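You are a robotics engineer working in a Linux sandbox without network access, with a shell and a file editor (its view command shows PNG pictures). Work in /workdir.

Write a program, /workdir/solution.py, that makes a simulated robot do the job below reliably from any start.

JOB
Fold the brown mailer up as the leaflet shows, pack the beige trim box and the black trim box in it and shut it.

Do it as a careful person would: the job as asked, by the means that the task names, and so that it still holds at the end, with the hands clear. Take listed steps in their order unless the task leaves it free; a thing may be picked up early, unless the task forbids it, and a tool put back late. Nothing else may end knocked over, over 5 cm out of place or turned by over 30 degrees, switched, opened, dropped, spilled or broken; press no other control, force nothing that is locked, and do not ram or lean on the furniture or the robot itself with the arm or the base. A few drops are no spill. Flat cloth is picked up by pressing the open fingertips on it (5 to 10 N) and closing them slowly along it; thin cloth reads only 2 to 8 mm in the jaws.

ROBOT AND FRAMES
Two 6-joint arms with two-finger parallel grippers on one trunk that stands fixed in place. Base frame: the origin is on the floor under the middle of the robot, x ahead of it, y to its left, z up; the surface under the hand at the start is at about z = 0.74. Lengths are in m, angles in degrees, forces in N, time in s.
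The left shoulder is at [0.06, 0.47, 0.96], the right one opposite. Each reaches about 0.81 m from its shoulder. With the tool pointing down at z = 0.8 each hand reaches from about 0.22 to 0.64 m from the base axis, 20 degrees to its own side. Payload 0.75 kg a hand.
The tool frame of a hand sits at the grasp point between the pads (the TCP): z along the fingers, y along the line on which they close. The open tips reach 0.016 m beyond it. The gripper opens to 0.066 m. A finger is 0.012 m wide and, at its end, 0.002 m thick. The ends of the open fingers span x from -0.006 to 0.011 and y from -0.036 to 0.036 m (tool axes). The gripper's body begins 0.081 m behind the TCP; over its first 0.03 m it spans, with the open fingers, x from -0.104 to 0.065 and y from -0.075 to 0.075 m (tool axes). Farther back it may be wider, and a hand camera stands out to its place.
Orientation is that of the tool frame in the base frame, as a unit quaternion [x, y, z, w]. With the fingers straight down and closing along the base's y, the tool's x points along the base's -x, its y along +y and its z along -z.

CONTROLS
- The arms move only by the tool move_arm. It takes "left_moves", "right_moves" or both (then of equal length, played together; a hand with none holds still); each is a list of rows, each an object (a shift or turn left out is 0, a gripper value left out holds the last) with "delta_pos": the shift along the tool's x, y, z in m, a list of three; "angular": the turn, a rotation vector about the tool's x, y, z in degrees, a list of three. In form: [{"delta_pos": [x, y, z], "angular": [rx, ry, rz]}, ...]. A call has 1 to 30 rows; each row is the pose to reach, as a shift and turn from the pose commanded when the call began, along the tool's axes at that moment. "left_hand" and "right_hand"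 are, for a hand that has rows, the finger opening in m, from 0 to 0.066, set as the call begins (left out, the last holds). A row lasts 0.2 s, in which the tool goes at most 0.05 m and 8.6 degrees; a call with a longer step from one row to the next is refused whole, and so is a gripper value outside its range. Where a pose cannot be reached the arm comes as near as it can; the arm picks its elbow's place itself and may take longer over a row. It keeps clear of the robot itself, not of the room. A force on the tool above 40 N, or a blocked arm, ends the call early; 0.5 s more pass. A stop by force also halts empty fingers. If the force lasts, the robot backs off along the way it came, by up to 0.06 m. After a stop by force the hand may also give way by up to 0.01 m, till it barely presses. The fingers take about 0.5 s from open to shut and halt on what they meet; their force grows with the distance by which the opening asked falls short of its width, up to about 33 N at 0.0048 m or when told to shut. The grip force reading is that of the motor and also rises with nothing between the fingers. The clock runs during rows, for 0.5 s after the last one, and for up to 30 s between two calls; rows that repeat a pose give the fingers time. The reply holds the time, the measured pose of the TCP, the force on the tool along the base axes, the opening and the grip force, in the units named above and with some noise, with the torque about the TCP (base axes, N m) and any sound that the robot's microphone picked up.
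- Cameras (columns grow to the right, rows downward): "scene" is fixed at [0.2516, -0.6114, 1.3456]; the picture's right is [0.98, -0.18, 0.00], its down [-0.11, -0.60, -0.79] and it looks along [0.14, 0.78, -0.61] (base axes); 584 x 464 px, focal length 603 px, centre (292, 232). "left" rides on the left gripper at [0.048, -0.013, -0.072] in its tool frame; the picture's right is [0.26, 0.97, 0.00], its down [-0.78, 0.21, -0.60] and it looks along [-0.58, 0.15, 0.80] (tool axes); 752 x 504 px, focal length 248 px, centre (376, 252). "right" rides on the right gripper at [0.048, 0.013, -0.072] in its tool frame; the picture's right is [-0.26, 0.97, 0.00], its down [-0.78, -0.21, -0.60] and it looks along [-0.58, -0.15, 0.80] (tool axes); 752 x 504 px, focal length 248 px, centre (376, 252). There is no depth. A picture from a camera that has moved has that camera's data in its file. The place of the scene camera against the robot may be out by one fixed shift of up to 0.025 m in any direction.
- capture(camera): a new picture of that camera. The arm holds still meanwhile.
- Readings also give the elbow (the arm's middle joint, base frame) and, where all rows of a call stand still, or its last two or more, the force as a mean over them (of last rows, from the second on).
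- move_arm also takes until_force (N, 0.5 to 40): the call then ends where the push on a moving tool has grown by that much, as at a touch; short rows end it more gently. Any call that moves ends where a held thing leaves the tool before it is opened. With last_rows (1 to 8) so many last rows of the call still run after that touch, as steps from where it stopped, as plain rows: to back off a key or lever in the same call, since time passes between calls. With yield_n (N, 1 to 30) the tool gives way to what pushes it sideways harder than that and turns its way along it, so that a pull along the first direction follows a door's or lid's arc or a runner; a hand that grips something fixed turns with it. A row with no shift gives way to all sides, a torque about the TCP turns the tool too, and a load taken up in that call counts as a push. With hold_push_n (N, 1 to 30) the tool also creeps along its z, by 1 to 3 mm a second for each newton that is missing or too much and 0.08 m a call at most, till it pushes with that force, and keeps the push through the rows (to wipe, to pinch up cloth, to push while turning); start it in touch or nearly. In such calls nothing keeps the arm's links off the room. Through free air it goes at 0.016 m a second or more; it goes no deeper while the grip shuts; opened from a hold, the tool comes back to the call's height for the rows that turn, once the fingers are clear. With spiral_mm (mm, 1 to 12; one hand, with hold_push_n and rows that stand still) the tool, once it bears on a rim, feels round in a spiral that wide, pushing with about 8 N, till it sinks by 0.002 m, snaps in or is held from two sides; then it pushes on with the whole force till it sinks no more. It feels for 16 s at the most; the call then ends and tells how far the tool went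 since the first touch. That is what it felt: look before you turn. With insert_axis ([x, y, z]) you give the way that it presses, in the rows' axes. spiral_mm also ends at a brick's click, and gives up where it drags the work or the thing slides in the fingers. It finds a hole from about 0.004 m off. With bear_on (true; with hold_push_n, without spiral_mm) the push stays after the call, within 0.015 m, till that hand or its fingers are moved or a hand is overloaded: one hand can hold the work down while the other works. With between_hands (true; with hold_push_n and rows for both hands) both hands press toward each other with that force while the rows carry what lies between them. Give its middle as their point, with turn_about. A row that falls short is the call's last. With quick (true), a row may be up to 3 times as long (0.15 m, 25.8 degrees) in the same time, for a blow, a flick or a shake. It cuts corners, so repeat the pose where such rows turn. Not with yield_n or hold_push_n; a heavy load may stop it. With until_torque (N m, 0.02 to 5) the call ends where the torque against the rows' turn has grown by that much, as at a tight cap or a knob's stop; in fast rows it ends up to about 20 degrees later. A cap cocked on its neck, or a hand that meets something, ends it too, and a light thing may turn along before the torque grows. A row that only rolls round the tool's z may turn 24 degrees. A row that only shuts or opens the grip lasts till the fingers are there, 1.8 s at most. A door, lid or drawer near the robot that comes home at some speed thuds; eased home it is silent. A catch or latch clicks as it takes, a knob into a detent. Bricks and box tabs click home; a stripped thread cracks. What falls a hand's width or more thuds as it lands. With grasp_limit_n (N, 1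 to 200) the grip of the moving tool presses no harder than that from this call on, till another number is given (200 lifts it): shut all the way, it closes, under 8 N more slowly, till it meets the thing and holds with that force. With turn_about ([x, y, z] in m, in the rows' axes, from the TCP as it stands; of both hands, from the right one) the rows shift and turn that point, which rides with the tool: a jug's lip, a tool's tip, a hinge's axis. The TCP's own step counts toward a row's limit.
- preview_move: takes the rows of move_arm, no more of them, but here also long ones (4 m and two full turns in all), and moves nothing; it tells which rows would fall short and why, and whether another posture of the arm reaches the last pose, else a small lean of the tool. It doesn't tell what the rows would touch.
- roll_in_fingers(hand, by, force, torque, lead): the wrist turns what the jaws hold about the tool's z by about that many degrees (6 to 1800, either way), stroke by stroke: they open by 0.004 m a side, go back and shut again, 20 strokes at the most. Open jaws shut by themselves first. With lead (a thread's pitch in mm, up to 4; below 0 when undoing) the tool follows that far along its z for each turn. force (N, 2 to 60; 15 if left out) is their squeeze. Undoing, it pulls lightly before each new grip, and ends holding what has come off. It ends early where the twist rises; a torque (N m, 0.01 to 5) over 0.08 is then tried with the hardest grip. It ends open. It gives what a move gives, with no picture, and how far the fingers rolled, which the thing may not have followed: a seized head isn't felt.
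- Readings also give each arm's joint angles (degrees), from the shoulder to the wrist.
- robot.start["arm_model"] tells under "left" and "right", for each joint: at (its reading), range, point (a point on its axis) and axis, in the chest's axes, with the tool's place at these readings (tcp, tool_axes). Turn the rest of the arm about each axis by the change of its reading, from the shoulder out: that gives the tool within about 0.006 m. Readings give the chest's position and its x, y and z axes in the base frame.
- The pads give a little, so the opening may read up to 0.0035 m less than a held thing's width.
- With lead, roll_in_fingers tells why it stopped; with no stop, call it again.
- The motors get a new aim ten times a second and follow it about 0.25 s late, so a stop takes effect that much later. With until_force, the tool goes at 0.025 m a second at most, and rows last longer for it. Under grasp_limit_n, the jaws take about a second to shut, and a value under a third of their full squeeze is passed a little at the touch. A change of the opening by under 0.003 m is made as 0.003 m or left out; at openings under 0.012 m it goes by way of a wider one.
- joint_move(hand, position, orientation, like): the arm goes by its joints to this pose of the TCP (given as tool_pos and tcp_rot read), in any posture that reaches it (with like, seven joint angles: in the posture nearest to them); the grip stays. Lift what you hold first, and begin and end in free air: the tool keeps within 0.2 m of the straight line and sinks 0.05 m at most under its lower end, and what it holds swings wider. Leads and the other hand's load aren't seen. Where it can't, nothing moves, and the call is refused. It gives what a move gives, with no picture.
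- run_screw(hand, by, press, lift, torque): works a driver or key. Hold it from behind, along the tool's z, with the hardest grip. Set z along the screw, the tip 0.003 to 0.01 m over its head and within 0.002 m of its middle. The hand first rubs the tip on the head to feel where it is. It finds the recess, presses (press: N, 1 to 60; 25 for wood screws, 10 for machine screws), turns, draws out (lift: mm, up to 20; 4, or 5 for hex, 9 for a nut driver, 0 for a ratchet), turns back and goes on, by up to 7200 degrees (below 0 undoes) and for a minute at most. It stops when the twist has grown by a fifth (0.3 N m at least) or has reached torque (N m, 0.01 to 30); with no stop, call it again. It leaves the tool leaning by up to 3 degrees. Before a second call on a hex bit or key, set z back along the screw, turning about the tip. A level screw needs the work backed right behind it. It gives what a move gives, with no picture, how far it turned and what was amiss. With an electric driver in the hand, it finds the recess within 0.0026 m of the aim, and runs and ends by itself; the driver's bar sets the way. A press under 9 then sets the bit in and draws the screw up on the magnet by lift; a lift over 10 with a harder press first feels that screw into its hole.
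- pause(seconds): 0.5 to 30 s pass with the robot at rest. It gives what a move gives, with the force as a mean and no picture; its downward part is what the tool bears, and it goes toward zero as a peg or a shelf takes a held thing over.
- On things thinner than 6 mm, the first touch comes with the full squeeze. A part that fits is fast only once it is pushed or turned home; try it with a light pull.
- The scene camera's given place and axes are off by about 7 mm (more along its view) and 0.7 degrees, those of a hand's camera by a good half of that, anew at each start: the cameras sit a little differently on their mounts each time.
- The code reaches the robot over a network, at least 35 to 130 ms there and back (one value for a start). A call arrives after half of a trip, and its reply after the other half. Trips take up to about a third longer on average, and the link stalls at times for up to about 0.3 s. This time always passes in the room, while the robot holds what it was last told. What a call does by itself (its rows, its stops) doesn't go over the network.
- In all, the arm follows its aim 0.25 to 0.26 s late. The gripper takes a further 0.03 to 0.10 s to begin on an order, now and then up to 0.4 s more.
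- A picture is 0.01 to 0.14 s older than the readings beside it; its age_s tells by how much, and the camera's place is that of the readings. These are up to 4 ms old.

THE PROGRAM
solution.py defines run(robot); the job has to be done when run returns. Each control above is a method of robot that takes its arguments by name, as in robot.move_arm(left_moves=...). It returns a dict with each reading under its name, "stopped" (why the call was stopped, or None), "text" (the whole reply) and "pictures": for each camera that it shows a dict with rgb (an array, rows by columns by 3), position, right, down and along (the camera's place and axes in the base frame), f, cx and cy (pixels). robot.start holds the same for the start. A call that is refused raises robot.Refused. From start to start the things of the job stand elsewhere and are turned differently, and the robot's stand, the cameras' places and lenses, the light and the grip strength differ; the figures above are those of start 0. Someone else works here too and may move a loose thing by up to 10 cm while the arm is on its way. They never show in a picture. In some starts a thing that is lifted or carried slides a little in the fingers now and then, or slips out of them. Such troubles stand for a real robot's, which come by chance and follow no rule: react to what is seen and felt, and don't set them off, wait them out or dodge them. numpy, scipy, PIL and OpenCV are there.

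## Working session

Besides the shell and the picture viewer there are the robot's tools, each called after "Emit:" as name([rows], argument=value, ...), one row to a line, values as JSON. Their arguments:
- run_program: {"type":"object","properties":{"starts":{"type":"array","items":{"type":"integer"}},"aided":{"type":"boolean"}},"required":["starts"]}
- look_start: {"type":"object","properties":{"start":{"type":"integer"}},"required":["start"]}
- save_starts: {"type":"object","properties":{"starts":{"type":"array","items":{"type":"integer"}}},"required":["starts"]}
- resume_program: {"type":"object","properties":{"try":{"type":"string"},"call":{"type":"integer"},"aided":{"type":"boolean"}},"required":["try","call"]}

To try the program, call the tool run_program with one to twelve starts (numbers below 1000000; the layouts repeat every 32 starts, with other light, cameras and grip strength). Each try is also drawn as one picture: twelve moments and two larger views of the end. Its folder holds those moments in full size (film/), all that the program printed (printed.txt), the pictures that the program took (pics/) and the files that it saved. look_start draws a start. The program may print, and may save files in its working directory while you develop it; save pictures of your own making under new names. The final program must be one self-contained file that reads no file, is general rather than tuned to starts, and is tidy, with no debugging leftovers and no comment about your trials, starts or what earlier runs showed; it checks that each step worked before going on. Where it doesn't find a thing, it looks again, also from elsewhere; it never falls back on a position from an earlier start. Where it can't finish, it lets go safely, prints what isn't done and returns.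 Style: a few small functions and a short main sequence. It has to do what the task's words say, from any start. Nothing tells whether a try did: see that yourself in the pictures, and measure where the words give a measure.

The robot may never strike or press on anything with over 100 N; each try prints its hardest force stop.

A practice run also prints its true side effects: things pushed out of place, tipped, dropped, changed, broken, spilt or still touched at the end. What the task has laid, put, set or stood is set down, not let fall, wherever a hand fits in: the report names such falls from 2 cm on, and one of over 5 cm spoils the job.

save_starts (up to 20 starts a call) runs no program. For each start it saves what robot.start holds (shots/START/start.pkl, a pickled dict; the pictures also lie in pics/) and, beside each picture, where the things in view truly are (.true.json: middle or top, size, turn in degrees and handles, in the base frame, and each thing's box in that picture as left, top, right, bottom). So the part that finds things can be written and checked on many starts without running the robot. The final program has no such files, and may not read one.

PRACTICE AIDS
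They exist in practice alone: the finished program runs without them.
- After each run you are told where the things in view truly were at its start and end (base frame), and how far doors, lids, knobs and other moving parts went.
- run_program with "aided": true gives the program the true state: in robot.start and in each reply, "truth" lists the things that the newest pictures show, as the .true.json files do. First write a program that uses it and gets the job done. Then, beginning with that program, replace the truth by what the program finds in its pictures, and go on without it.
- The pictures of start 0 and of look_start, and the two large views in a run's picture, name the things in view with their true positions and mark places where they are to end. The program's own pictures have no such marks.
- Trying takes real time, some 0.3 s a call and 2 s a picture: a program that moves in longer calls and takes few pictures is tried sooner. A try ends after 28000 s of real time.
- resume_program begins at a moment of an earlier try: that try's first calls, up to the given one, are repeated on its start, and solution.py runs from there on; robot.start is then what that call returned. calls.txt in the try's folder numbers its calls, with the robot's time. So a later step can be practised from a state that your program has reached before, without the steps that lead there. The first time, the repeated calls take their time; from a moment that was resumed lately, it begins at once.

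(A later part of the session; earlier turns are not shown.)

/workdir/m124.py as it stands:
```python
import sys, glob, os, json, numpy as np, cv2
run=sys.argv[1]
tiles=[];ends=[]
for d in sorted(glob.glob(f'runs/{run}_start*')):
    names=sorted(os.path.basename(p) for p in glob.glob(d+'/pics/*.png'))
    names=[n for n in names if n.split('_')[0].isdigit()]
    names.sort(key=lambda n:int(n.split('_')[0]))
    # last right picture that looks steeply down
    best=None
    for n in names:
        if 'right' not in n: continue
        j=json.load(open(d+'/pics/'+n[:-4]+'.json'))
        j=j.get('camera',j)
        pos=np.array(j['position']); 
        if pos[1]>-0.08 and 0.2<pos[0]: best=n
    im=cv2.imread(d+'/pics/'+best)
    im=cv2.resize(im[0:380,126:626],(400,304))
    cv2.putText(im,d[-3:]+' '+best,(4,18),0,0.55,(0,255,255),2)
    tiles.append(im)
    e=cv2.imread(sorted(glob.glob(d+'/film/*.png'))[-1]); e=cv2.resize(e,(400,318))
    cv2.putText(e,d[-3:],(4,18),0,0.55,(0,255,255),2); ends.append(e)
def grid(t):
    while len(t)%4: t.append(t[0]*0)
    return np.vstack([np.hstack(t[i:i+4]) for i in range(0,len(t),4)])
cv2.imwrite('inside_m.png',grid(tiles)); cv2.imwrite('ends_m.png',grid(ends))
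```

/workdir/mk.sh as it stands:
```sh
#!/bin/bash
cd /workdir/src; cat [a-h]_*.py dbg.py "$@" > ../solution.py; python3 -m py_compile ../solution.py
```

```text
truly, at the end (base frame, m): brown mailer right wall top middle [0.376, -0.042, 0.804], turned to 90.7 degrees (shut 90.0, open 0.0); brown mailer left wall top middle [0.385, 0.128, 0.805], turned to 89.1 degrees (shut 90.0, open 0.0); brown mailer right outer wall middle [0.376, -0.045, 0.773], turned to 89.6 degrees (shut 90.0, open 0.0); brown mailer right lid wing middle [0.378, -0.031, 0.779], turned to 96.6 degrees (shut 90.0, open 0.0); brown mailer right inner wall middle [0.377, -0.038, 0.773], turned to 88.7 degrees (shut 90.0, open 0.0); brown mailer left outer wall middle [0.385, 0.131, 0.773], turned to 89.6 degrees (shut 90.0, open 0.0); brown mailer left inner wall middle [0.385, 0.124, 0.774], turned to 90.3 degrees (shut 90.0, open 0.0); brown mailer left lid wing middle [0.386, 0.115, 0.78], turned to 101.3 degrees (shut 90.0, open 0.0); leather swatch middle [0.273, 0.44, 0.758], turned -90.0 degrees; leather swatch middle [0.351, 0.44, 0.758], turned -90.0 degrees; brown mailer lid middle [0.381, 0.043, 0.802], turned to 91.3 degrees (shut 90.0, open 0.0); brown mailer front wall middle [0.327, 0.046, 0.773], turned to 89.3 degrees (shut 90.0, open 0.0); swatch rest middle [0.39, 0.44, 0.748], turned -90.0 degrees; leather swatch middle [0.429, 0.44, 0.758], turned -90.0 degrees; brown mailer back wall middle [0.434, 0.04, 0.773], turned to 91.1 degrees (shut 90.0, open 0.0); leather swatch middle [0.507, 0.44, 0.758], turned -90.0 degrees
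truly, parts that move: brown mailer front wall turns from 90 (shut) to 0 (open) degrees: 0 at the start, 0 to 139.2 on the way, 89.3 at the end; brown mailer left front ear turns from 90 (shut) to 0 (open) degrees: -0 at the start, -10.5 to 165.7 on the way, 89.5 at the end; brown mailer left outer wall turns from 90 (shut) to 0 (open) degrees: -0 at the start, -0 to 90.6 on the way, 89.6 at the end; brown mailer left wall top turns from 90 (shut) to 0 (open) degrees: 0 at the start, -0.2 to 99 on the way, 89.1 at the end; brown mailer back wall turns from 90 (shut) to 0 (open) degrees: -0 at the start, -0 to 147.1 on the way, 91.1 at the end; brown mailer left back ear turns from 90 (shut) to 0 (open) degrees: 0 at the start, -26.2 to 168.2 on the way, 89.5 at the end; brown mailer right front ear turns from 90 (shut) to 0 (open) degrees: -0 at the start, -8.9 to 163.9 on the way, 89.5 at the end; brown mailer right outer wall turns from 90 (shut) to 0 (open) degrees: -0 at the start, -0.1 to 91 on the way, 89.6 at the end
The mailer is shut.

start 518: the program ran to its end; ended at 1517 s after 748 calls; force stops 0; side effects: none; picture: runs/131_start518/film.png
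truly, at the start (base frame, m): brown mailer middle [0.332, 0.098, 0.741], turned -100.0 degrees; trim box middle [0.41, -0.209, 0.75], turned 123.0 degrees; brown mailer inside top [0.336, 0.098, 0.743], turned -100.0 degrees; trim box middle [0.511, -0.202, 0.75], turned 163.0 degrees; brown mailer back wall middle [0.416, 0.084, 0.741], turned to -0.0 degrees (shut 90.0, open 0.0); brown mailer right inner wall middle [0.299, -0.088, 0.741], turned to 0.0 degrees (shut 90.0, open 0.0); brown mailer front wall middle [0.248, 0.113, 0.741], turned to 0.0 degrees (shut 90.0, open 0.0); brown mailer right wall top middle [0.305, -0.054, 0.741], turned to 0.0 degrees (shut 90.0, open 0.0); brown mailer right outer wall middle [0.311, -0.02, 0.741], turned to -0.0 degrees (shut 90.0, open 0.0); brown mailer right back ear middle [0.395, -0.023, 0.741], turned to 0.0 degrees (shut 90.0, open 0.0); brown mailer left outer wall middle [0.353, 0.217, 0.741], turned to -0.0 degrees (shut 90.0, open 0.0); brown mailer left back ear middle [0.433, 0.191, 0.741], turned to 0.0 degrees (shut 90.0, open 0.0); brown mailer right front ear middle [0.23, 0.006, 0.741], turned to -0.0 degrees (shut 90.0, open 0.0); brown mailer left front ear middle [0.268, 0.22, 0.741], turned to -0.0 degrees (shut 90.0, open 0.0); brown mailer lid middle [0.499, 0.069, 0.741], turned to -0.0 degrees (shut 90.0, open 0.0); brown mailer left wall top middle [0.359, 0.251, 0.741], turned to 0.0 degrees (shut 90.0, open 0.0)
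truly, at the end (base frame, m): brown mailer right wall top middle [0.366, -0.054, 0.804], turned to 90.7 degrees (shut 90.0, open 0.0); brown mailer left wall top middle [0.374, 0.116, 0.805], turned to 89.9 degrees (shut 90.0, open 0.0); brown mailer right outer wall middle [0.366, -0.057, 0.773], turned to 89.6 degrees (shut 90.0, open 0.0); brown mailer right lid wing middle [0.368, -0.044, 0.779], turned to 95.6 degrees (shut 90.0, open 0.0); brown mailer right inner wall middle [0.366, -0.05, 0.773], turned to 88.6 degrees (shut 90.0, open 0.0); brown mailer left outer wall middle [0.374, 0.119, 0.773], turned to 89.6 degrees (shut 90.0, open 0.0); brown mailer left lid wing middle [0.375, 0.106, 0.779], turned to 95.7 degrees (shut 90.0, open 0.0); brown mailer left inner wall middle [0.374, 0.112, 0.774], turned to 89.4 degrees (shut 90.0, open 0.0); brown mailer lid middle [0.37, 0.031, 0.802], turned to 91.3 degrees (shut 90.0, open 0.0); brown mailer front wall middle [0.316, 0.034, 0.773], turned to 89.2 degrees (shut 90.0, open 0.0); brown mailer tuck flap middle [0.319, 0.034, 0.772], turned to 88.3 degrees (shut 90.0, open 0.0); brown mailer back wall middle [0.423, 0.029, 0.773], turned to 91.1 degrees (shut 90.0, open 0.0); leather swatch middle [0.273, 0.49, 0.758], turned -90.0 degrees; leather swatch middle [0.351, 0.49, 0.758], turned -90.0 degrees; swatch rest middle [0.39, 0.49, 0.748], turned -90.0 degrees; leather swatch middle [0.429, 0.49, 0.758], turned -90.0 degrees
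truly, parts that move: brown mailer back wall turns from 90 (shut) to 0 (open) degrees: -0 at the start, -0 to 147.5 on the way, 91.1 at the end; brown mailer right inner wall turns from 90 (shut) to 0 (open) degrees: 0 at the start, 0 to 106.8 on the way, 88.6 at the end; brown mailer front wall turns from 90 (shut) to 0 (open) degrees: 0 at the start, 0 to 140.9 on the way, 89.2 at the end; brown mailer right wall top turns from 90 (shut) to 0 (open) degrees: 0 at the start, -0.3 to 92.4 on the way, 90.7 at the end; brown mailer right outer wall turns from 90 (shut) to 0 (open) degrees: -0 at the start, -0.1 to 90.9 on the way, 89.6 at the end; brown mailer right back ear turns from 90 (shut) to 0 (open) degrees: 0 at the start, -26.6 to 160.9 on the way, 89.5 at the end; brown mailer left outer wall turns from 90 (shut) to 0 (open) degrees: -0 at the start, -0.1 to 90.6 on the way, 89.6 at the end; brown mailer left back ear turns from 90 (shut) to 0 (open) degrees: 0 at the start, -27.2 to 169.3 on the way, 89.5 at the end
The mailer is shut.

start 529: the program ran to its end; ended at 1569 s after 733 calls; force stops 0; side effects: none; picture: runs/131_start529/film.png
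truly, at the start (base frame, m): brown mailer middle [0.256, 0.09, 0.741], turned -75.0 degrees; trim box middle [0.272, -0.228, 0.75], turned 147.0 degrees; brown mailer inside top [0.26, 0.091, 0.743], turned -75.0 degrees; trim box middle [0.516, -0.139, 0.75], turned -110.0 degrees; brown mailer right inner wall middle [0.304, -0.093, 0.741], turned to 0.0 degrees (shut 90.0, open 0.0); brown mailer right wall top middle [0.295, -0.06, 0.741], turned to 0.0 degrees (shut 90.0, open 0.0); brown mailer back wall middle [0.339, 0.111, 0.741], turned to -0.0 degrees (shut 90.0, open 0.0); brown mailer right back ear middle [0.365, 0.006, 0.741], turned to 0.0 degrees (shut 90.0, open 0.0); brown mailer lid middle [0.42, 0.133, 0.741], turned to -0.0 degrees (shut 90.0, open 0.0); brown mailer right outer wall middle [0.286, -0.026, 0.741], turned to -0.0 degrees (shut 90.0, open 0.0); brown mailer right lid wing middle [0.446, 0.036, 0.741], turned to 0.0 degrees (shut 90.0, open 0.0); brown mailer left back ear middle [0.31, 0.216, 0.741], turned to 0.0 degrees (shut 90.0, open 0.0); brown mailer left lid wing middle [0.395, 0.23, 0.741], turned to 0.0 degrees (shut 90.0, open 0.0); brown mailer left outer wall middle [0.226, 0.206, 0.741], turned to -0.0 degrees (shut 90.0, open 0.0); brown mailer right front ear middle [0.202, -0.036, 0.741], turned to -0.0 degrees (shut 90.0, open 0.0); brown mailer tuck flap middle [0.498, 0.153, 0.741], turned to -0.0 degrees (shut 90.0, open 0.0)
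truly, at the end (base frame, m): brown mailer right wall top middle [0.38, -0.051, 0.805], turned to 81.2 degrees (shut 90.0, open 0.0); brown mailer left wall top middle [0.387, 0.12, 0.805], turned to 89.3 degrees (shut 90.0, open 0.0); brown mailer right outer wall middle [0.38, -0.054, 0.773], turned to 89.6 degrees (shut 90.0, open 0.0); brown mailer right inner wall middle [0.38, -0.047, 0.775], turned to 98.1 degrees (shut 90.0, open 0.0); brown mailer left outer wall middle [0.387, 0.123, 0.773], turned to 89.6 degrees (shut 90.0, open 0.0); brown mailer right lid wing middle [0.382, -0.04, 0.779], turned to 97.3 degrees (shut 90.0, open 0.0); brown mailer left lid wing middle [0.388, 0.109, 0.779], turned to 94.9 degrees (shut 90.0, open 0.0); brown mailer left inner wall middle [0.387, 0.116, 0.774], turned to 90.0 degrees (shut 90.0, open 0.0); brown mailer lid middle [0.384, 0.034, 0.802], turned to 91.3 degrees (shut 90.0, open 0.0); brown mailer front wall middle [0.329, 0.037, 0.773], turned to 89.2 degrees (shut 90.0, open 0.0); leather swatch middle [0.301, 0.49, 0.758], turned -90.0 degrees; brown mailer back wall middle [0.437, 0.032, 0.773], turned to 91.1 degrees (shut 90.0, open 0.0); leather swatch middle [0.379, 0.49, 0.758], turned -90.0 degrees; leather swatch middle [0.223, 0.49, 0.758], turned -90.0 degrees; swatch rest middle [0.34, 0.49, 0.748], turned -90.0 degrees; leather swatch middle [0.457, 0.49, 0.758], turned -90.0 degrees
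truly, parts that move: brown mailer right inner wall turns from 90 (shut) to 0 (open) degrees: 0 at the start, 0 to 110.5 on the way, 98.1 at the end; brown mailer right wall top turns from 90 (shut) to 0 (open) degrees: 0 at the start, -0.5 to 96.4 on the way, 81.2 at the end; brown mailer back wall turns from 90 (shut) to 0 (open) degrees: -0 at the start, -0 to 150.9 on the way, 91.1 at the end; brown mailer right back ear turns from 90 (shut) to 0 (open) degrees: 0 at the start, -38.2 to 158.8 on the way, 89.5 at the end; brown mailer lid turns from 90 (shut) to 0 (open) degrees: -0 at the start, -7.4 to 91.3 on the way, 91.3 at the end; brown mailer right outer wall turns from 90 (shut) to 0 (open) degrees: -0 at the start, -0.1 to 91.2 on the way, 89.6 at the end; brown mailer right lid wing turns from 90 (shut) to 0 (open) degrees: 0 at the start, 0 to 167.9 on the way, 97.3 at the end; brown mailer left back ear turns from 90 (shut) to 0 (open) degrees: 0 at the start, -38.2 to 163.5 on the way, 89.5 at the end
The mailer is shut.

start 534: the program ran to its end; ended at 1584 s after 747 calls; force stops 0; side effects: none; picture: runs/131_start534/film.png
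truly, at the start (base frame, m): brown mailer middle [0.342, 0.136, 0.741], turned -69.0 degrees; trim box middle [0.319, -0.121, 0.75], turned 74.0 degrees; brown mailer inside top [0.346, 0.137, 0.743], turned -69.0 degrees; trim box middle [0.507, -0.18, 0.75], turned 139.0 degrees; brown mailer right inner wall middle [0.408, -0.041, 0.741], turned to 0.0 degrees (shut 90.0, open 0.0); brown mailer right front ear middle [0.301, 0.004, 0.741], turned to -0.0 degrees (shut 90.0, open 0.0); brown mailer right wall top middle [0.396, -0.009, 0.741], turned to 0.0 degrees (shut 90.0, open 0.0); brown mailer back wall middle [0.422, 0.166, 0.741], turned to -0.0 degrees (shut 90.0, open 0.0); brown mailer left back ear middle [0.383, 0.267, 0.741], turned to 0.0 degrees (shut 90.0, open 0.0); brown mailer left outer wall middle [0.3, 0.248, 0.741], turned to -0.0 degrees (shut 90.0, open 0.0); brown mailer right outer wall middle [0.384, 0.023, 0.741], turned to -0.0 degrees (shut 90.0, open 0.0); brown mailer left wall top middle [0.288, 0.281, 0.741], turned to 0.0 degrees (shut 90.0, open 0.0); brown mailer left lid wing middle [0.466, 0.289, 0.741], turned to 0.0 degrees (shut 90.0, open 0.0); brown mailer lid middle [0.501, 0.195, 0.741], turned to -0.0 degrees (shut 90.0, open 0.0); brown mailer left front ear middle [0.225, 0.208, 0.741], turned to -0.0 degrees (shut 90.0, open 0.0); brown mailer front wall middle [0.262, 0.106, 0.741], turned to 0.0 degrees (shut 90.0, open 0.0)
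truly, at the end (base frame, m): brown mailer right wall top middle [0.375, -0.005, 0.805], turned to 89.4 degrees (shut 90.0, open 0.0); brown mailer left wall top middle [0.375, 0.165, 0.805], turned to 89.4 degrees (shut 90.0, open 0.0); brown mailer right outer wall middle [0.375, -0.009, 0.773], turned to 89.6 degrees (shut 90.0, open 0.0); brown mailer right lid wing middle [0.376, 0.004, 0.779], turned to 93.8 degrees (shut 90.0, open 0.0); brown mailer right inner wall middle [0.375, -0.002, 0.774], turned to 89.9 degrees (shut 90.0, open 0.0); brown mailer left outer wall middle [0.375, 0.168, 0.773], turned to 89.6 degrees (shut 90.0, open 0.0); brown mailer left lid wing middle [0.376, 0.155, 0.779], turned to 94.4 degrees (shut 90.0, open 0.0); brown mailer left inner wall middle [0.375, 0.161, 0.774], turned to 90.0 degrees (shut 90.0, open 0.0); brown mailer lid middle [0.375, 0.08, 0.802], turned to 91.3 degrees (shut 90.0, open 0.0); brown mailer front wall middle [0.32, 0.08, 0.773], turned to 89.2 degrees (shut 90.0, open 0.0); brown mailer tuck flap middle [0.323, 0.08, 0.772], turned to 88.3 degrees (shut 90.0, open 0.0); brown mailer back wall middle [0.428, 0.08, 0.773], turned to 91.1 degrees (shut 90.0, open 0.0); leather swatch middle [0.301, 0.59, 0.758], turned -90.0 degrees; leather swatch middle [0.223, 0.59, 0.758], turned -90.0 degrees; leather swatch middle [0.379, 0.59, 0.758], turned -90.0 degrees; swatch rest middle [0.34, 0.59, 0.748], turned -90.0 degrees
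truly, parts that move: brown mailer right inner wall turns from 90 (shut) to 0 (open) degrees: 0 at the start, 0 to 110.4 on the way, 89.9 at the end; brown mailer right front ear turns from 90 (shut) to 0 (open) degrees: -0 at the start, -10.5 to 164.2 on the way, 89.5 at the end; brown mailer right wall top turns from 90 (shut) to 0 (open) degrees: 0 at the start, -0.1 to 95.3 on the way, 89.4 at the end; brown mailer back wall turns from 90 (shut) to 0 (open) degrees: -0 at the start, -0 to 148.2 on the way, 91.1 at the end; brown mailer left back ear turns from 90 (shut) to 0 (open) degrees: 0 at the start, -27.8 to 171.6 on the way, 89.5 at the end; brown mailer left outer wall turns from 90 (shut) to 0 (open) degrees: -0 at the start, -0 to 90.7 on the way, 89.6 at the end; brown mailer right outer wall turns from 90 (shut) to 0 (open) degrees: -0 at the start, -0.1 to 91 on the way, 89.6 at the end; brown mailer left wall top turns from 90 (shut) to 0 (open) degrees: 0 at the start, -0.3 to 98.8 on the way, 89.4 at the end
The mailer is shut.

start 537: the program ran to its end; ended at 1756 s after 842 calls; force stops 0; side effects: none; picture: runs/131_start537/film.png
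truly, at the start (base frame, m): brown mailer middle [0.309, 0.178, 0.741], turned -60.0 degrees; trim box middle [0.505, -0.064, 0.75], turned -11.0 degrees; brown mailer inside top [0.312, 0.18, 0.743], turned -60.0 degrees; trim box middle [0.612, -0.094, 0.75], turned 131.0 degrees; brown mailer back wall middle [0.383, 0.22, 0.741], turned to -0.0 degrees (shut 90.0, open 0.0); brown mailer left back ear middle [0.328, 0.314, 0.741], turned to 0.0 degrees (shut 90.0, open 0.0); brown mailer lid middle [0.456, 0.262, 0.741], turned to -0.0 degrees (shut 90.0, open 0.0); brown mailer right back ear middle [0.436, 0.125, 0.741], turned to 0.0 degrees (shut 90.0, open 0.0); brown mailer left outer wall middle [0.249, 0.282, 0.741], turned to -0.0 degrees (shut 90.0, open 0.0); brown mailer right outer wall middle [0.368, 0.074, 0.741], turned to -0.0 degrees (shut 90.0, open 0.0); brown mailer left lid wing middle [0.406, 0.349, 0.741], turned to 0.0 degrees (shut 90.0, open 0.0); brown mailer front wall middle [0.235, 0.135, 0.741], turned to 0.0 degrees (shut 90.0, open 0.0); brown mailer right lid wing middle [0.506, 0.175, 0.741], turned to 0.0 degrees (shut 90.0, open 0.0); brown mailer right inner wall middle [0.403, 0.014, 0.741], turned to 0.0 degrees (shut 90.0, open 0.0); brown mailer left wall top middle [0.232, 0.312, 0.741], turned to 0.0 degrees (shut 90.0, open 0.0); brown mailer right front ear middle [0.29, 0.042, 0.741], turned to -0.0 degrees (shut 90.0, open 0.0)
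truly, at the end (base frame, m): brown mailer right wall top middle [0.365, -0.004, 0.804], turned to 94.9 degrees (shut 90.0, open 0.0); brown mailer left wall top middle [0.367, 0.167, 0.804], turned to 90.5 degrees (shut 90.0, open 0.0); brown mailer right outer wall middle [0.365, -0.007, 0.773], turned to 89.6 degrees (shut 90.0, open 0.0); brown mailer right lid wing middle [0.366, 0.007, 0.779], turned to 95.6 degrees (shut 90.0, open 0.0); brown mailer left outer wall middle [0.367, 0.17, 0.773], turned to 89.6 degrees (shut 90.0, open 0.0); brown mailer right inner wall middle [0.365, 0.0, 0.773], turned to 85.2 degrees (shut 90.0, open 0.0); brown mailer left lid wing middle [0.368, 0.156, 0.779], turned to 95.8 degrees (shut 90.0, open 0.0); brown mailer left inner wall middle [0.367, 0.163, 0.773], turned to 88.9 degrees (shut 90.0, open 0.0); brown mailer lid middle [0.366, 0.082, 0.802], turned to 91.3 degrees (shut 90.0, open 0.0); brown mailer front wall middle [0.311, 0.082, 0.773], turned to 89.2 degrees (shut 90.0, open 0.0); brown mailer tuck flap middle [0.314, 0.082, 0.772], turned to 88.3 degrees (shut 90.0, open 0.0); brown mailer back wall middle [0.419, 0.081, 0.773], turned to 91.1 degrees (shut 90.0, open 0.0); leather swatch middle [0.273, 0.59, 0.758], turned -90.0 degrees; leather swatch middle [0.351, 0.59, 0.758], turned -90.0 degrees; swatch rest middle [0.39, 0.59, 0.748], turned -90.0 degrees
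truly, parts that move: brown mailer back wall turns from 90 (shut) to 0 (open) degrees: -0 at the start, -0 to 148.3 on the way, 91.1 at the end; brown mailer left back ear turns from 90 (shut) to 0 (open) degrees: 0 at the start, -28.2 to 168.9 on the way, 89.5 at the end; brown mailer lid turns from 90 (shut) to 0 (open) degrees: -0 at the start, -8.2 to 91.3 on the way, 91.3 at the end; brown mailer right back ear turns from 90 (shut) to 0 (open) degrees: 0 at the start, -27.8 to 167.7 on the way, 89.5 at the end; brown mailer left outer wall turns from 90 (shut) to 0 (open) degrees: -0 at the start, -0.1 to 90.6 on the way, 89.6 at the end; brown mailer right outer wall turns from 90 (shut) to 0 (open) degrees: -0 at the start, -0.1 to 91 on the way, 89.6 at the end; brown mailer left lid wing turns from 90 (shut) to 0 (open) degrees: 0 at the start, 0 to 170.1 on the way, 95.8 at the end; brown mailer front wall turns from 90 (shut) to 0 (open) degrees: 0 at the start, 0 to 141.2 on the way, 89.2 at the end
set_aside: the box had to be drawn nearer first
pack_box: the box is not in the jaws
pack_box: the box had to be drawn nearer first
The mailer is shut.

start 540: the program ran to its end; ended at 1628 s after 791 calls; force stops 0; side effects: none; picture: runs/131_start540/film.png
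truly, at the start (base frame, m): brown mailer middle [0.398, 0.155, 0.741], turned -76.0 degrees; trim box middle [0.375, -0.126, 0.75], turned 148.0 degrees; brown mailer inside top [0.402, 0.156, 0.743], turned -76.0 degrees; trim box middle [0.488, -0.164, 0.75], turned -48.0 degrees; brown mailer right inner wall middle [0.443, -0.028, 0.741], turned to 0.0 degrees (shut 90.0, open 0.0); brown mailer right front ear middle [0.342, 0.03, 0.741], turned to -0.0 degrees (shut 90.0, open 0.0); brown mailer right wall top middle [0.435, 0.005, 0.741], turned to 0.0 degrees (shut 90.0, open 0.0); brown mailer front wall middle [0.315, 0.135, 0.741], turned to 0.0 degrees (shut 90.0, open 0.0); brown mailer left front ear middle [0.29, 0.241, 0.741], turned to -0.0 degrees (shut 90.0, open 0.0); brown mailer right outer wall middle [0.427, 0.039, 0.741], turned to -0.0 degrees (shut 90.0, open 0.0); brown mailer left outer wall middle [0.369, 0.272, 0.741], turned to -0.0 degrees (shut 90.0, open 0.0); brown mailer left wall top middle [0.361, 0.306, 0.741], turned to 0.0 degrees (shut 90.0, open 0.0); brown mailer left inner wall middle [0.353, 0.339, 0.741], turned to 0.0 degrees (shut 90.0, open 0.0); brown mailer back wall middle [0.481, 0.176, 0.741], turned to -0.0 degrees (shut 90.0, open 0.0); brown mailer left back ear middle [0.454, 0.281, 0.741], turned to 0.0 degrees (shut 90.0, open 0.0); brown mailer right back ear middle [0.506, 0.07, 0.741], turned to 0.0 degrees (shut 90.0, open 0.0)
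truly, at the end (base frame, m): brown mailer right wall top middle [0.358, 0.003, 0.804], turned to 92.2 degrees (shut 90.0, open 0.0); brown mailer left wall top middle [0.363, 0.173, 0.805], turned to 89.7 degrees (shut 90.0, open 0.0); brown mailer right outer wall middle [0.358, 0.0, 0.773], turned to 89.6 degrees (shut 90.0, open 0.0); brown mailer left outer wall middle [0.363, 0.177, 0.773], turned to 89.6 degrees (shut 90.0, open 0.0); brown mailer right lid wing middle [0.36, 0.013, 0.779], turned to 95.3 degrees (shut 90.0, open 0.0); brown mailer right inner wall middle [0.358, 0.007, 0.773], turned to 87.2 degrees (shut 90.0, open 0.0); brown mailer left lid wing middle [0.364, 0.163, 0.779], turned to 95.3 degrees (shut 90.0, open 0.0); brown mailer left inner wall middle [0.363, 0.17, 0.774], turned to 89.7 degrees (shut 90.0, open 0.0); brown mailer lid middle [0.361, 0.088, 0.802], turned to 91.3 degrees (shut 90.0, open 0.0); brown mailer front wall middle [0.306, 0.09, 0.773], turned to 89.3 degrees (shut 90.0, open 0.0); brown mailer back wall middle [0.414, 0.087, 0.773], turned to 91.1 degrees (shut 90.0, open 0.0); leather swatch middle [0.323, 0.59, 0.758], turned -90.0 degrees; leather swatch middle [0.401, 0.59, 0.758], turned -90.0 degrees; swatch rest middle [0.44, 0.59, 0.748], turned -90.0 degrees
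truly, parts that move: brown mailer right inner wall turns from 90 (shut) to 0 (open) degrees: 0 at the start, 0 to 108.9 on the way, 87.2 at the end; brown mailer right front ear turns from 90 (shut) to 0 (open) degrees: -0 at the start, -17.4 to 164.8 on the way, 89.5 at the end; brown mailer right wall top turns from 90 (shut) to 0 (open) degrees: 0 at the start, -0.1 to 97.7 on the way, 92.2 at the end; brown mailer front wall turns from 90 (shut) to 0 (open) degrees: 0 at the start, -0.1 to 142.8 on the way, 89.3 at the end; brown mailer left front ear turns from 90 (shut) to 0 (open) degrees: -0 at the start, -18.8 to 165 on the way, 89.5 at the end; brown mailer right outer wall turns from 90 (shut) to 0 (open) degrees: -0 at the start, -0.1 to 91 on the way, 89.6 at the end; brown mailer left outer wall turns from 90 (shut) to 0 (open) degrees: -0 at the start, -0 to 90.6 on the way, 89.6 at the end; brown mailer left wall top turns from 90 (shut) to 0 (open) degrees: 0 at the start, -0.1 to 99 on the way, 89.7 at the end
The mailer is shut.

start 543: the program ran to its end; ended at 1489 s after 731 calls; force stops 0; side effects: none; picture: runs/131_start543/film.png
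truly, at the start (base frame, m): brown mailer middle [0.356, 0.139, 0.741], turned -114.0 degrees; trim box middle [0.287, -0.219, 0.75], turned -157.0 degrees; brown mailer inside top [0.36, 0.137, 0.743], turned -114.0 degrees; trim box middle [0.451, -0.151, 0.75], turned -96.0 degrees; brown mailer right inner wall middle [0.279, -0.034, 0.741], turned to 0.0 degrees (shut 90.0, open 0.0); brown mailer right lid wing middle [0.47, -0.022, 0.741], turned to 0.0 degrees (shut 90.0, open 0.0); brown mailer right back ear middle [0.389, 0.005, 0.741], turned to 0.0 degrees (shut 90.0, open 0.0); brown mailer right wall top middle [0.293, -0.002, 0.741], turned to 0.0 degrees (shut 90.0, open 0.0); brown mailer left outer wall middle [0.405, 0.249, 0.741], turned to -0.0 degrees (shut 90.0, open 0.0); brown mailer left front ear middle [0.324, 0.273, 0.741], turned to -0.0 degrees (shut 90.0, open 0.0); brown mailer left wall top middle [0.419, 0.281, 0.741], turned to 0.0 degrees (shut 90.0, open 0.0); brown mailer front wall middle [0.278, 0.174, 0.741], turned to 0.0 degrees (shut 90.0, open 0.0); brown mailer right outer wall middle [0.307, 0.029, 0.741], turned to -0.0 degrees (shut 90.0, open 0.0); brown mailer left back ear middle [0.477, 0.204, 0.741], turned to 0.0 degrees (shut 90.0, open 0.0); brown mailer left inner wall middle [0.433, 0.312, 0.741], turned to 0.0 degrees (shut 90.0, open 0.0); brown mailer back wall middle [0.434, 0.104, 0.741], turned to -0.0 degrees (shut 90.0, open 0.0)
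truly, at the end (base frame, m): brown mailer right wall top middle [0.376, -0.053, 0.805], turned to 90.4 degrees (shut 90.0, open 0.0); brown mailer left wall top middle [0.384, 0.117, 0.804], turned to 90.5 degrees (shut 90.0, open 0.0); brown mailer right outer wall middle [0.376, -0.057, 0.773], turned to 89.6 degrees (shut 90.0, open 0.0); brown mailer left outer wall middle [0.384, 0.12, 0.773], turned to 89.6 degrees (shut 90.0, open 0.0); brown mailer right lid wing middle [0.378, -0.042, 0.779], turned to 97.7 degrees (shut 90.0, open 0.0); brown mailer right inner wall middle [0.376, -0.05, 0.773], turned to 88.9 degrees (shut 90.0, open 0.0); brown mailer left lid wing middle [0.384, 0.106, 0.779], turned to 95.5 degrees (shut 90.0, open 0.0); brown mailer left inner wall middle [0.384, 0.113, 0.773], turned to 88.9 degrees (shut 90.0, open 0.0); brown mailer lid middle [0.38, 0.032, 0.802], turned to 91.3 degrees (shut 90.0, open 0.0); brown mailer front wall middle [0.326, 0.034, 0.773], turned to 89.3 degrees (shut 90.0, open 0.0); brown mailer back wall middle [0.433, 0.029, 0.773], turned to 91.1 degrees (shut 90.0, open 0.0); leather swatch middle [0.301, 0.54, 0.758], turned -90.0 degrees; leather swatch middle [0.379, 0.54, 0.758], turned -90.0 degrees; leather swatch middle [0.223, 0.54, 0.758], turned -90.0 degrees; swatch rest middle [0.34, 0.54, 0.748], turned -90.0 degrees; leather swatch middle [0.457, 0.54, 0.758], turned -90.0 degrees
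truly, parts that move: brown mailer right inner wall turns from 90 (shut) to 0 (open) degrees: 0 at the start, 0 to 109 on the way, 88.9 at the end; brown mailer right lid wing turns from 90 (shut) to 0 (open) degrees: 0 at the start, 0 to 169 on the way, 97.7 at the end; brown mailer right back ear turns from 90 (shut) to 0 (open) degrees: 0 at the start, -25.1 to 161.4 on the way, 89.6 at the end; brown mailer right wall top turns from 90 (shut) to 0 (open) degrees: 0 at the start, -0.3 to 95.8 on the way, 90.4 at the end; brown mailer left outer wall turns from 90 (shut) to 0 (open) degrees: -0 at the start, -0.1 to 90.8 on the way, 89.6 at the end; brown mailer left front ear turns from 90 (shut) to 0 (open) degrees: -0 at the start, -16.8 to 164.8 on the way, 89.5 at the end; brown mailer left wall top turns from 90 (shut) to 0 (open) degrees: 0 at the start, -0.3 to 99 on the way, 90.5 at the end; brown mailer front wall turns from 90 (shut) to 0 (open) degrees: 0 at the start, 0 to 141.9 on the way, 89.3 at the end
The mailer is shut.
```

```bash
cd /workdir; python3 m124.py 131; for s in 530 542 528 529; do echo $s; ls runs/131_start$s/pics | grep right.png | sort -n | tail -22 | sed 's/_right.png//' | tr '\n' ' '; echo; done; cat src/dbg.py | head -150
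```

```text
530
493 549 565 626 644 648 652 655 659 681 685 688 692 708 712 716 721 744 768 792 818 841 
542
460 510 526 578 594 599 603 606 610 626 631 634 639 655 659 662 668 689 712 735 756 776 
528
491 499 547 564 616 632 637 641 644 648 665 670 673 677 694 698 701 706 728 750 772 793 
529
496 504 552 569 621 637 641 645 648 653 669 673 676 680 699 703 706 711 734 755 777 797 


# ---- development harness
DRY=False
LAYOUTS=[(292, 108, -54, -330), (408, 197, -64, -230), (251, 39, -76, -330), (311, 169, -79, -280), (288, 56, -59, -330), (348, 153, -80, -280), (332, 98, -100, -380), (318, 105, -125, -330), (422, 200, -85, -280), (322, 83, -81, -280), (282, 125, -121, -330), (296, 89, -114, -380), (338, 80, -84, -330), (311, 225, -110, -230), (362, 132, -70, -330), (331, 123, -84, -330), (264, 39, -70, -430), (256, 90, -75, -380), (350, 3, -99, -430), (251, 96, -116, -280), (275, 54, -91, -380), (328, 49, -63, -380), (342, 136, -69, -280), (341, 137, -81, -330), (327, 186, -81, -280), (309, 178, -60, -280), (293, 254, -103, -230), (310, 184, -79, -280), (398, 156, -76, -280), (276, 192, -100, -230), (321, -24, -93, -430), (356, 139, -114, -330)]
import pickle, sys, time, zlib
from scipy.ndimage import distance_transform_edt
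np.set_printoptions(suppress=True,precision=2,linewidth=200)
_f=open('out.txt','w')
def log(*a): print(*a,file=_f,flush=True)
def fmt(v,n=0): return '('+' '.join(f'{x:.{n}f}'.replace('-0','0') if abs(x)<.5*10**-n else f'{x:.{n}f}' for x in v)+')'
NAMES={'front wall':'front','back wall':'back','lid':'lid','tuck flap':'tuck'}
for _s in HANDS:
    for _k,_v in {'front ear':'front ear','back ear':'back ear','outer wall':'outer','wall top':'top','inner wall':'inner','lid wing':'wing'}.items(): NAMES[f'{_s} {_k}']=f'{_s} {_v}'
def short(n): return n if ' ' not in n else ''.join(w[0] for w in n.split()[1:-1])+n.split()[-1]+n[0].upper()
def _prism(secs,step=6):
    out=[]
    for (z0,*a),(z1,*b) in zip(secs,secs[1:]):
        for t in np.linspace(0,1,int(abs(z1-z0)/step)+2):
            x0,x1,y0,y1=np.array(a)*(1-t)+np.array(b)*t; X,Y=np.meshgrid(np.linspace(x0,x1,int(abs(x1-x0)/step)+2),np.linspace(y0,y1,int(abs(y1-y0)/step)+2)); m=np.ones(X.shape,bool)
            if 0<t<1: m[1:-1,1:-1]=0
            out.append(np.c_[X[m],Y[m],X[m]*0+z0+(z1-z0)*t])
    return np.vstack(out)
_FING=_prism([(16,-3.5,8.5,0,2),(-40,-21,25,5,24),(-60,-26,28,6,27),(-81,-18,20,6,26)])
_PARTS={'rail':_prism([(-81,-28,28,-76,76),(-105,-28,28,-76,76)]),'body':_prism([(-105,-38,22,-25,25),(-165,-38,25,-32,32),(-225,-25,25,-35,35)],9),'d405':_prism([(-98,-104,-80,-25,25),(-122,-112,-40,-25,25),(-142,-85,-40,-25,25)])}
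_CAM=_prism([(-72,50,62,-10,10),(-84,25,67,-12,12),(-95,25,58,-12,12)])
_SDF={}
for _n,_p in PANELS.items():
    _m=np.zeros((700,700),'u1'); cv2.fillPoly(_m,[np.round(np.array(_p.outline)+350).astype('i4')],1); _SDF[_n]=distance_transform_edt(1-_m).astype('f4')
def handpts(h,tool,g):
    d=dict(_PARTS,cam=_CAM+[0,13*SIDE[h],0],fing=np.vstack([(_FING+[0,g/2,0])*[1,k,1] for k in (1,-1)])); return {k:place(tool,v) for k,v in d.items()}
def gap(pts,F):
    best=(99,'')
    for n,w in F.items():
        q=(pts-w[:3,3])@w[:3,:3]; q=q[abs(q[:,2]-1.3)<22]
        if len(q):
            i=np.clip(np.round(q[:,:2]+350).astype(int),0,699); best=min(best,(np.hypot(_SDF[n][i[:,1],i[:,0]],np.maximum(abs(q[:,2]-1.3)-1.3,0)).min(),n))
    return best
def near(h,tools,g,state,fingers,other=None,edge=None,margin=0):
    F=panel_frames([state.get(k,0) for k in STATE]); o={}
    for tool in tools:
        d=handpts(h,tool,g); a=np.vstack(list(d.values()))
        for k,v in d.items():
            if k=='fing' and not fingers: continue
            t,n=min(gap(v,F),(v[:,2].min()-740,'table')); o[f'{k}/{short(n)}']=min(t,o.get(f'{k}/{short(n)}',99))
        o['trunk']=min(o.get('trunk',99),np.linalg.norm(np.maximum(a[:,[0,2]]-[170,840],0),axis=1).min()-8)
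        if edge: o['rack']=min(o.get('rack',99),np.hypot(np.maximum(385-a[:,0],0),np.maximum(a[:,1]-edge+18,0)).min()-8)
        if other is not None: o['hand']=min(o.get('hand',99),other.query(a[::4],distance_upper_bound=40)[0].min()-10)
    return ' '.join(f'{k}:{v:.0f}' for k,v in o.items() if v<(margin or (7 if fingers else 3)))
class Spy:
    def __init__(s,robot):
        s._r=robot; s.kept={}; s.start=robot.start; s.Refused=robot.Refused; s.n=0; s.job=None; s.true={}; s.shown={}; s.boxes=[]; s.tilt=0; s.pics=[]; s.states={}; s.seen=set(); s.rows={h:[] for h in HANDS}; s.gauge=np.zeros(3); s.bad=0
        s.upd(robot.start); s.first=[s.true.get(k,0) for k in STATE[:3]]
        if 'SAVED' in globals(): s.start=dict(s.start,pictures={h:dict(right=[1,0,0],down=[0,1,0],along=[0,0,1],position=[0,0,0]) for h in HANDS})
    def upd(s,r):
        if 'truth' in r: s.seen=set()
        new=[b for b in r.get('truth',[]) if b['name']=='trim box']
        if len(new)==1 and len(s.boxes)==2: new=new+[max(s.boxes,key=lambda b:np.hypot(*np.subtract(b['centre'],new[0]['centre'])[:2]))]
        elif len(new)==1 and len(s.boxes)==1 and np.hypot(*np.subtract(s.boxes[0]['centre'],new[0]['centre'])[:2])>.03: new=new+s.boxes
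        if new: s.boxes=new
        for t in r.get('truth',[]):
            if t['name']=='brown mailer': s.true.update(x=t['centre'][0]*1000,y=t['centre'][1]*1000,yaw=t['yaw']); s.tilt=t['tilt']; s.seen|={'x','y','yaw'}
            if 'now' in t and t['name'][13:] in NAMES: s.true[NAMES[t['name'][13:]]]=t['now']; s.seen.add(NAMES[t['name'][13:]])
    def changes(s):
        now=dict(s.true,tilt=s.tilt); o={k:v for k,v in now.items() if abs(v-s.shown.get(k,0))>1.4}; s.shown.update(o)
        return ' '.join(f'{short(k)}={v:.0f}' for k,v in o.items())
    def who(s):
        f=sys._getframe(2); o=[]
        while f:
            if f.f_code.co_name not in ('call','send','play','move','picture','pause','<module>','<lambda>','run','main') and f.f_code.co_filename==sys._getframe().f_code.co_filename: o.append(f.f_code.co_name)
            f=f.f_back
        return '<'.join(o[:2])
    def extra(s,r): return [l for l in r['text'].split('\n') if l and not any(l.startswith(p) for p in ('t:','left_','right_','chest','left joints','right joints','stops so'))]
    def state(s):
        if not s.true: return s.job.mailer
        return {**s.job.mailer,**s.true,**{k:s.true[k]+d for k,d in zip(STATE,s.gauge)}}
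    def move_arm(s,**k):
        from scipy.spatial import cKDTree
        r=s._r.move_arm(**k); s.n+=1; s.upd(r); b=s.job; who=s.who()
        for a in b.arms.values(): a.reading=r
        for h in HANDS:
            if h+'_moves' not in k: continue
            a=b.arms[h]; y=getattr(a,'y',0); tip=b.tip(h,y); g=a.opening(); n=len(k[h+'_moves']); rows,s.rows[h]=s.rows[h][:n],s.rows[h][n:]
            e=tip-place(np.linalg.inv(b.where)@(rows[-1][0] if rows else a.aim()),fingertip(y)); free=who.startswith('travel'); o=b.arms[OTHER[h]]
            c=near(h,[t for t,_ in rows[::2]]+[a.tool()] if free else [a.tool()],g,s.state(),free,cKDTree(np.vstack(list(handpts(o.hand,o.tool(),o.opening()).values()))[::3]),getattr(b,'edge',None))
            Q=np.array([q for _,q in rows]+[a.joints]); lim=Q[:,4].min()<10 or Q[:,4].max()>122 or abs(Q[:,[3,5]]).max()>170 or Q[:,1].min()<-100
            ch=s.changes(); ex=s.extra(r)+(['H'+fmt(b.where[:3,:3].T@r[o.hand+'_wrist_force'])] if np.linalg.norm(r[o.hand+'_wrist_force'])>30 else []); dull=not(c or lim or ch or ex) and who.split('<')[0] in ('travel','reach','lift','jaws','press') and (np.linalg.norm(e)<6 or 'press' in who)
            log(f'{"." if dull else "#"}{s.n}',who,h[0],fmt(tip),'e'+fmt(e),*([] if free else ['F'+fmt(b.where[:3,:3].T@r[h+'_wrist_force'])]),*(['g%.1f'%g] if 1<g<65.5 else []),*(['q'+fmt(Q[:,3:].min(0))+fmt(Q[:,3:].max(0))] if lim else []),*ex,ch,*(['|',c] if c else []))
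        return r
    def pause(s,**k):
        r=s._r.pause(**k); s.n+=1; s.upd(r); o=s.extra(r)+[s.changes()]
        if any(o): log(f'#{s.n} pause',*o,*['g%.1f'%(r[h+'_opening']*1000) for h in HANDS if .004<r[h+'_opening']<.06])
        return r
    def joint_move(s,**k):
        r=s._r.joint_move(**k); s.n+=1; s.upd(r); s.rows={h:[] for h in HANDS}; return r
    def capture(s,camera):
        r=s._r.capture(camera=camera); s.n+=1; s.upd(r); p=r['pictures'][camera]; a=s.job.arms.get(camera)
        s.pics.append(dict(n=s.n,who=s.who(),h=camera,jpg=cv2.imencode('.png',p['rgb'])[1],pic={k:v for k,v in p.items() if k!='rgb'},true=dict(s.true),seen=set(s.seen),tilt=s.tilt,boxes=s.boxes,belief=dict(s.job.mailer),gauge=s.gauge,
            **(dict(q=a.read_joints(),camera=a.tool()@a.mount,mount=a.mount,opening=a.opening()) if a else {})))
        return r
    def keep(s,tag=''):
        j=s.job; d={k:v for k,v in j.__dict__.items() if k!='robot'}; d['arms']={h:dict(a.__dict__,reading=None) for h,a in j.arms.items()}
        s.states[s.n]=zlib.compress(pickle.dumps((d,s.true,s.n,s.gauge))); t=s.true or j.mailer; o={k:v for k,v in t.items() if abs(v-s.kept.get(k,0))>2.5}; s.kept.update(o); log(f'== {s.n}',' '.join(f'{short(k)}={v:.0f}' for k,v in o.items()),'>>',tag)
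    def load(s,j):
        s.job=j
        if 'SAVED' in globals():
            d,t,s.n,s.gauge=pickle.loads(zlib.decompress(SAVED)); s.true={**t,**s.true}; s.shown=dict(s.true); arms=d.pop('arms'); j.__dict__.update(d)
            for h in HANDS: j.arms[h].__dict__.update(arms[h]); j.arms[h].reading=s.start
    def save(s):
        pickle.dump(s.states,open('states.pkl','wb')); pickle.dump(s.pics,open('pics.pkl','wb'))
_command=Arm.command
def _cmd(self,goal):
    self.y=goal.y; r=_command(self,goal); SPY.rows[self.hand].append((self.aim(),self.joints)); return r
Arm.command=_cmd
_locate=locate
def locate(views,guesses):
    t0=time.time(); m=_locate(views,guesses); s=SPY; st=m.state(); t=s.state()
    log(f'#{s.n} look {len(views)} {m.share:.2f} {time.time()-t0:.0f}s',fmt([st[k] for k in POSE]),*(['err',fmt([st[k]-t[k] for k in POSE])] if s.true else []),*[f'{short(k)}:{st[k]:.0f}/{t[k]:.0f}' for k in CREASES if abs(st[k]-t[k])>5])
    return m
_fit_errors=fit_errors
def fit_errors(job,S):
    ok=_fit_errors(job,S)
    if ok and SPY.true: SPY.gauge=job.pose()-[SPY.true[k] for k in POSE]
    log('calibration',ok,[sum(x.hand==h for x in S) for h in HANDS],'gauge',fmt(SPY.gauge,1),*[fmt(a.zero,1) for a in job.arms.values()]); return ok
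_find_boxes=find_boxes
def find_boxes(job,count):
    B=_find_boxes(job,count); log(f'#{SPY.n} boxes edge {job.edge}',*[fmt(b) for b in B],'true',*[fmt([*np.array(b['centre'])*1000,b['yaw'],b.get('tilt',0)]) for b in SPY.boxes]); return B
_plan_carry=plan_carry
def plan_carry(*a):
    r=_plan_carry(*a)
    if sys._getframe(1).f_code.co_name=='approach_box': log(f'#{SPY.n} plan {r[0]:.0f}',fmt(r[1]),*r[2:])
    return r
_attempt=Job.attempt
def _att(job,step,*a):
    SPY.keep(step.__name__+' '+' '.join(f'{x:g}' if np.isscalar(x) and not isinstance(x,str) else x if isinstance(x,str) else '' for x in a[:3])); return _attempt(job,step,*a)
Job.attempt=_att
def print(*a,_p=print,**k):
    _p(*a,**k)
    if 'file' not in k: _p(f'!! {SPY.n}',*a,file=_f,flush=True)
FIRST,LAST=0,99
def main(job):
    for name,stage in STAGES[FIRST:LAST]:
        SPY.keep('STAGE '+name)
        if not any(_attempt(job,stage) for _ in range(3)): raise Stuck('held up')
    print('done')
def run(robot):
    global SPY
    SPY=Spy(robot); job=Job(SPY); SPY.load(job)
    try: main(job)
    except (Missed,Stuck) as e: print('STOPPED',repr(e))
```

View /workdir/inside_m.png

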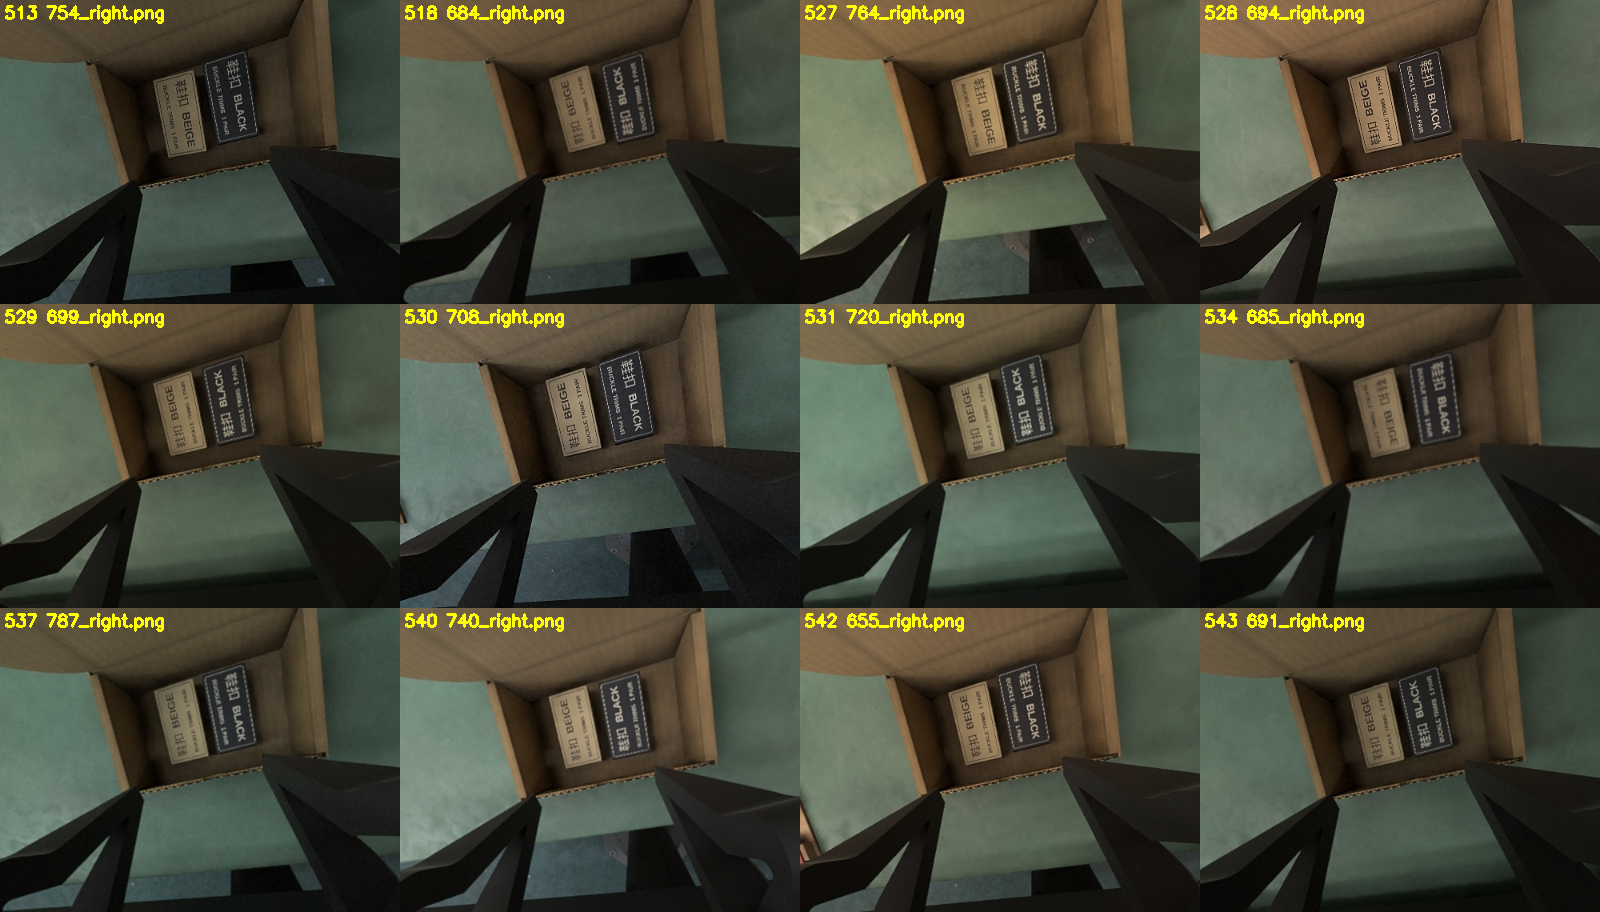

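```bash
cd /workdir; ./mk.sh x1.py; cat o.sh s.sh
```

```text
#!/bin/bash
# o.sh RUN [from call] [to call]
for d in /workdir/runs/$1 /workdir/runs/$1_*; do [ -d $d ] || continue; echo "--- $d"; awk -v a=${2:-0} -v b=${3:-99999} '/^[#.][0-9]/{n=substr($1,2)+0} n>=a&&n<=b&&!/^\./' $d/out.txt | cut -c1-${W:-170}; tail -4 $d/printed.txt; done
#!/bin/bash
# s.sh RUN : summary
for d in /workdir/runs/$1 /workdir/runs/$1_*; do [ -d $d ] || continue; echo "--- $d"; grep -E "^==|^!!|calibration|boxes|look .*:|look . 0\.[0-7]" $d/out.txt | grep -v "^== [0-9]*  >> STAGE" | cut -c1-${W:-150}; grep -A12 Traceback $d/printed.txt; done
```

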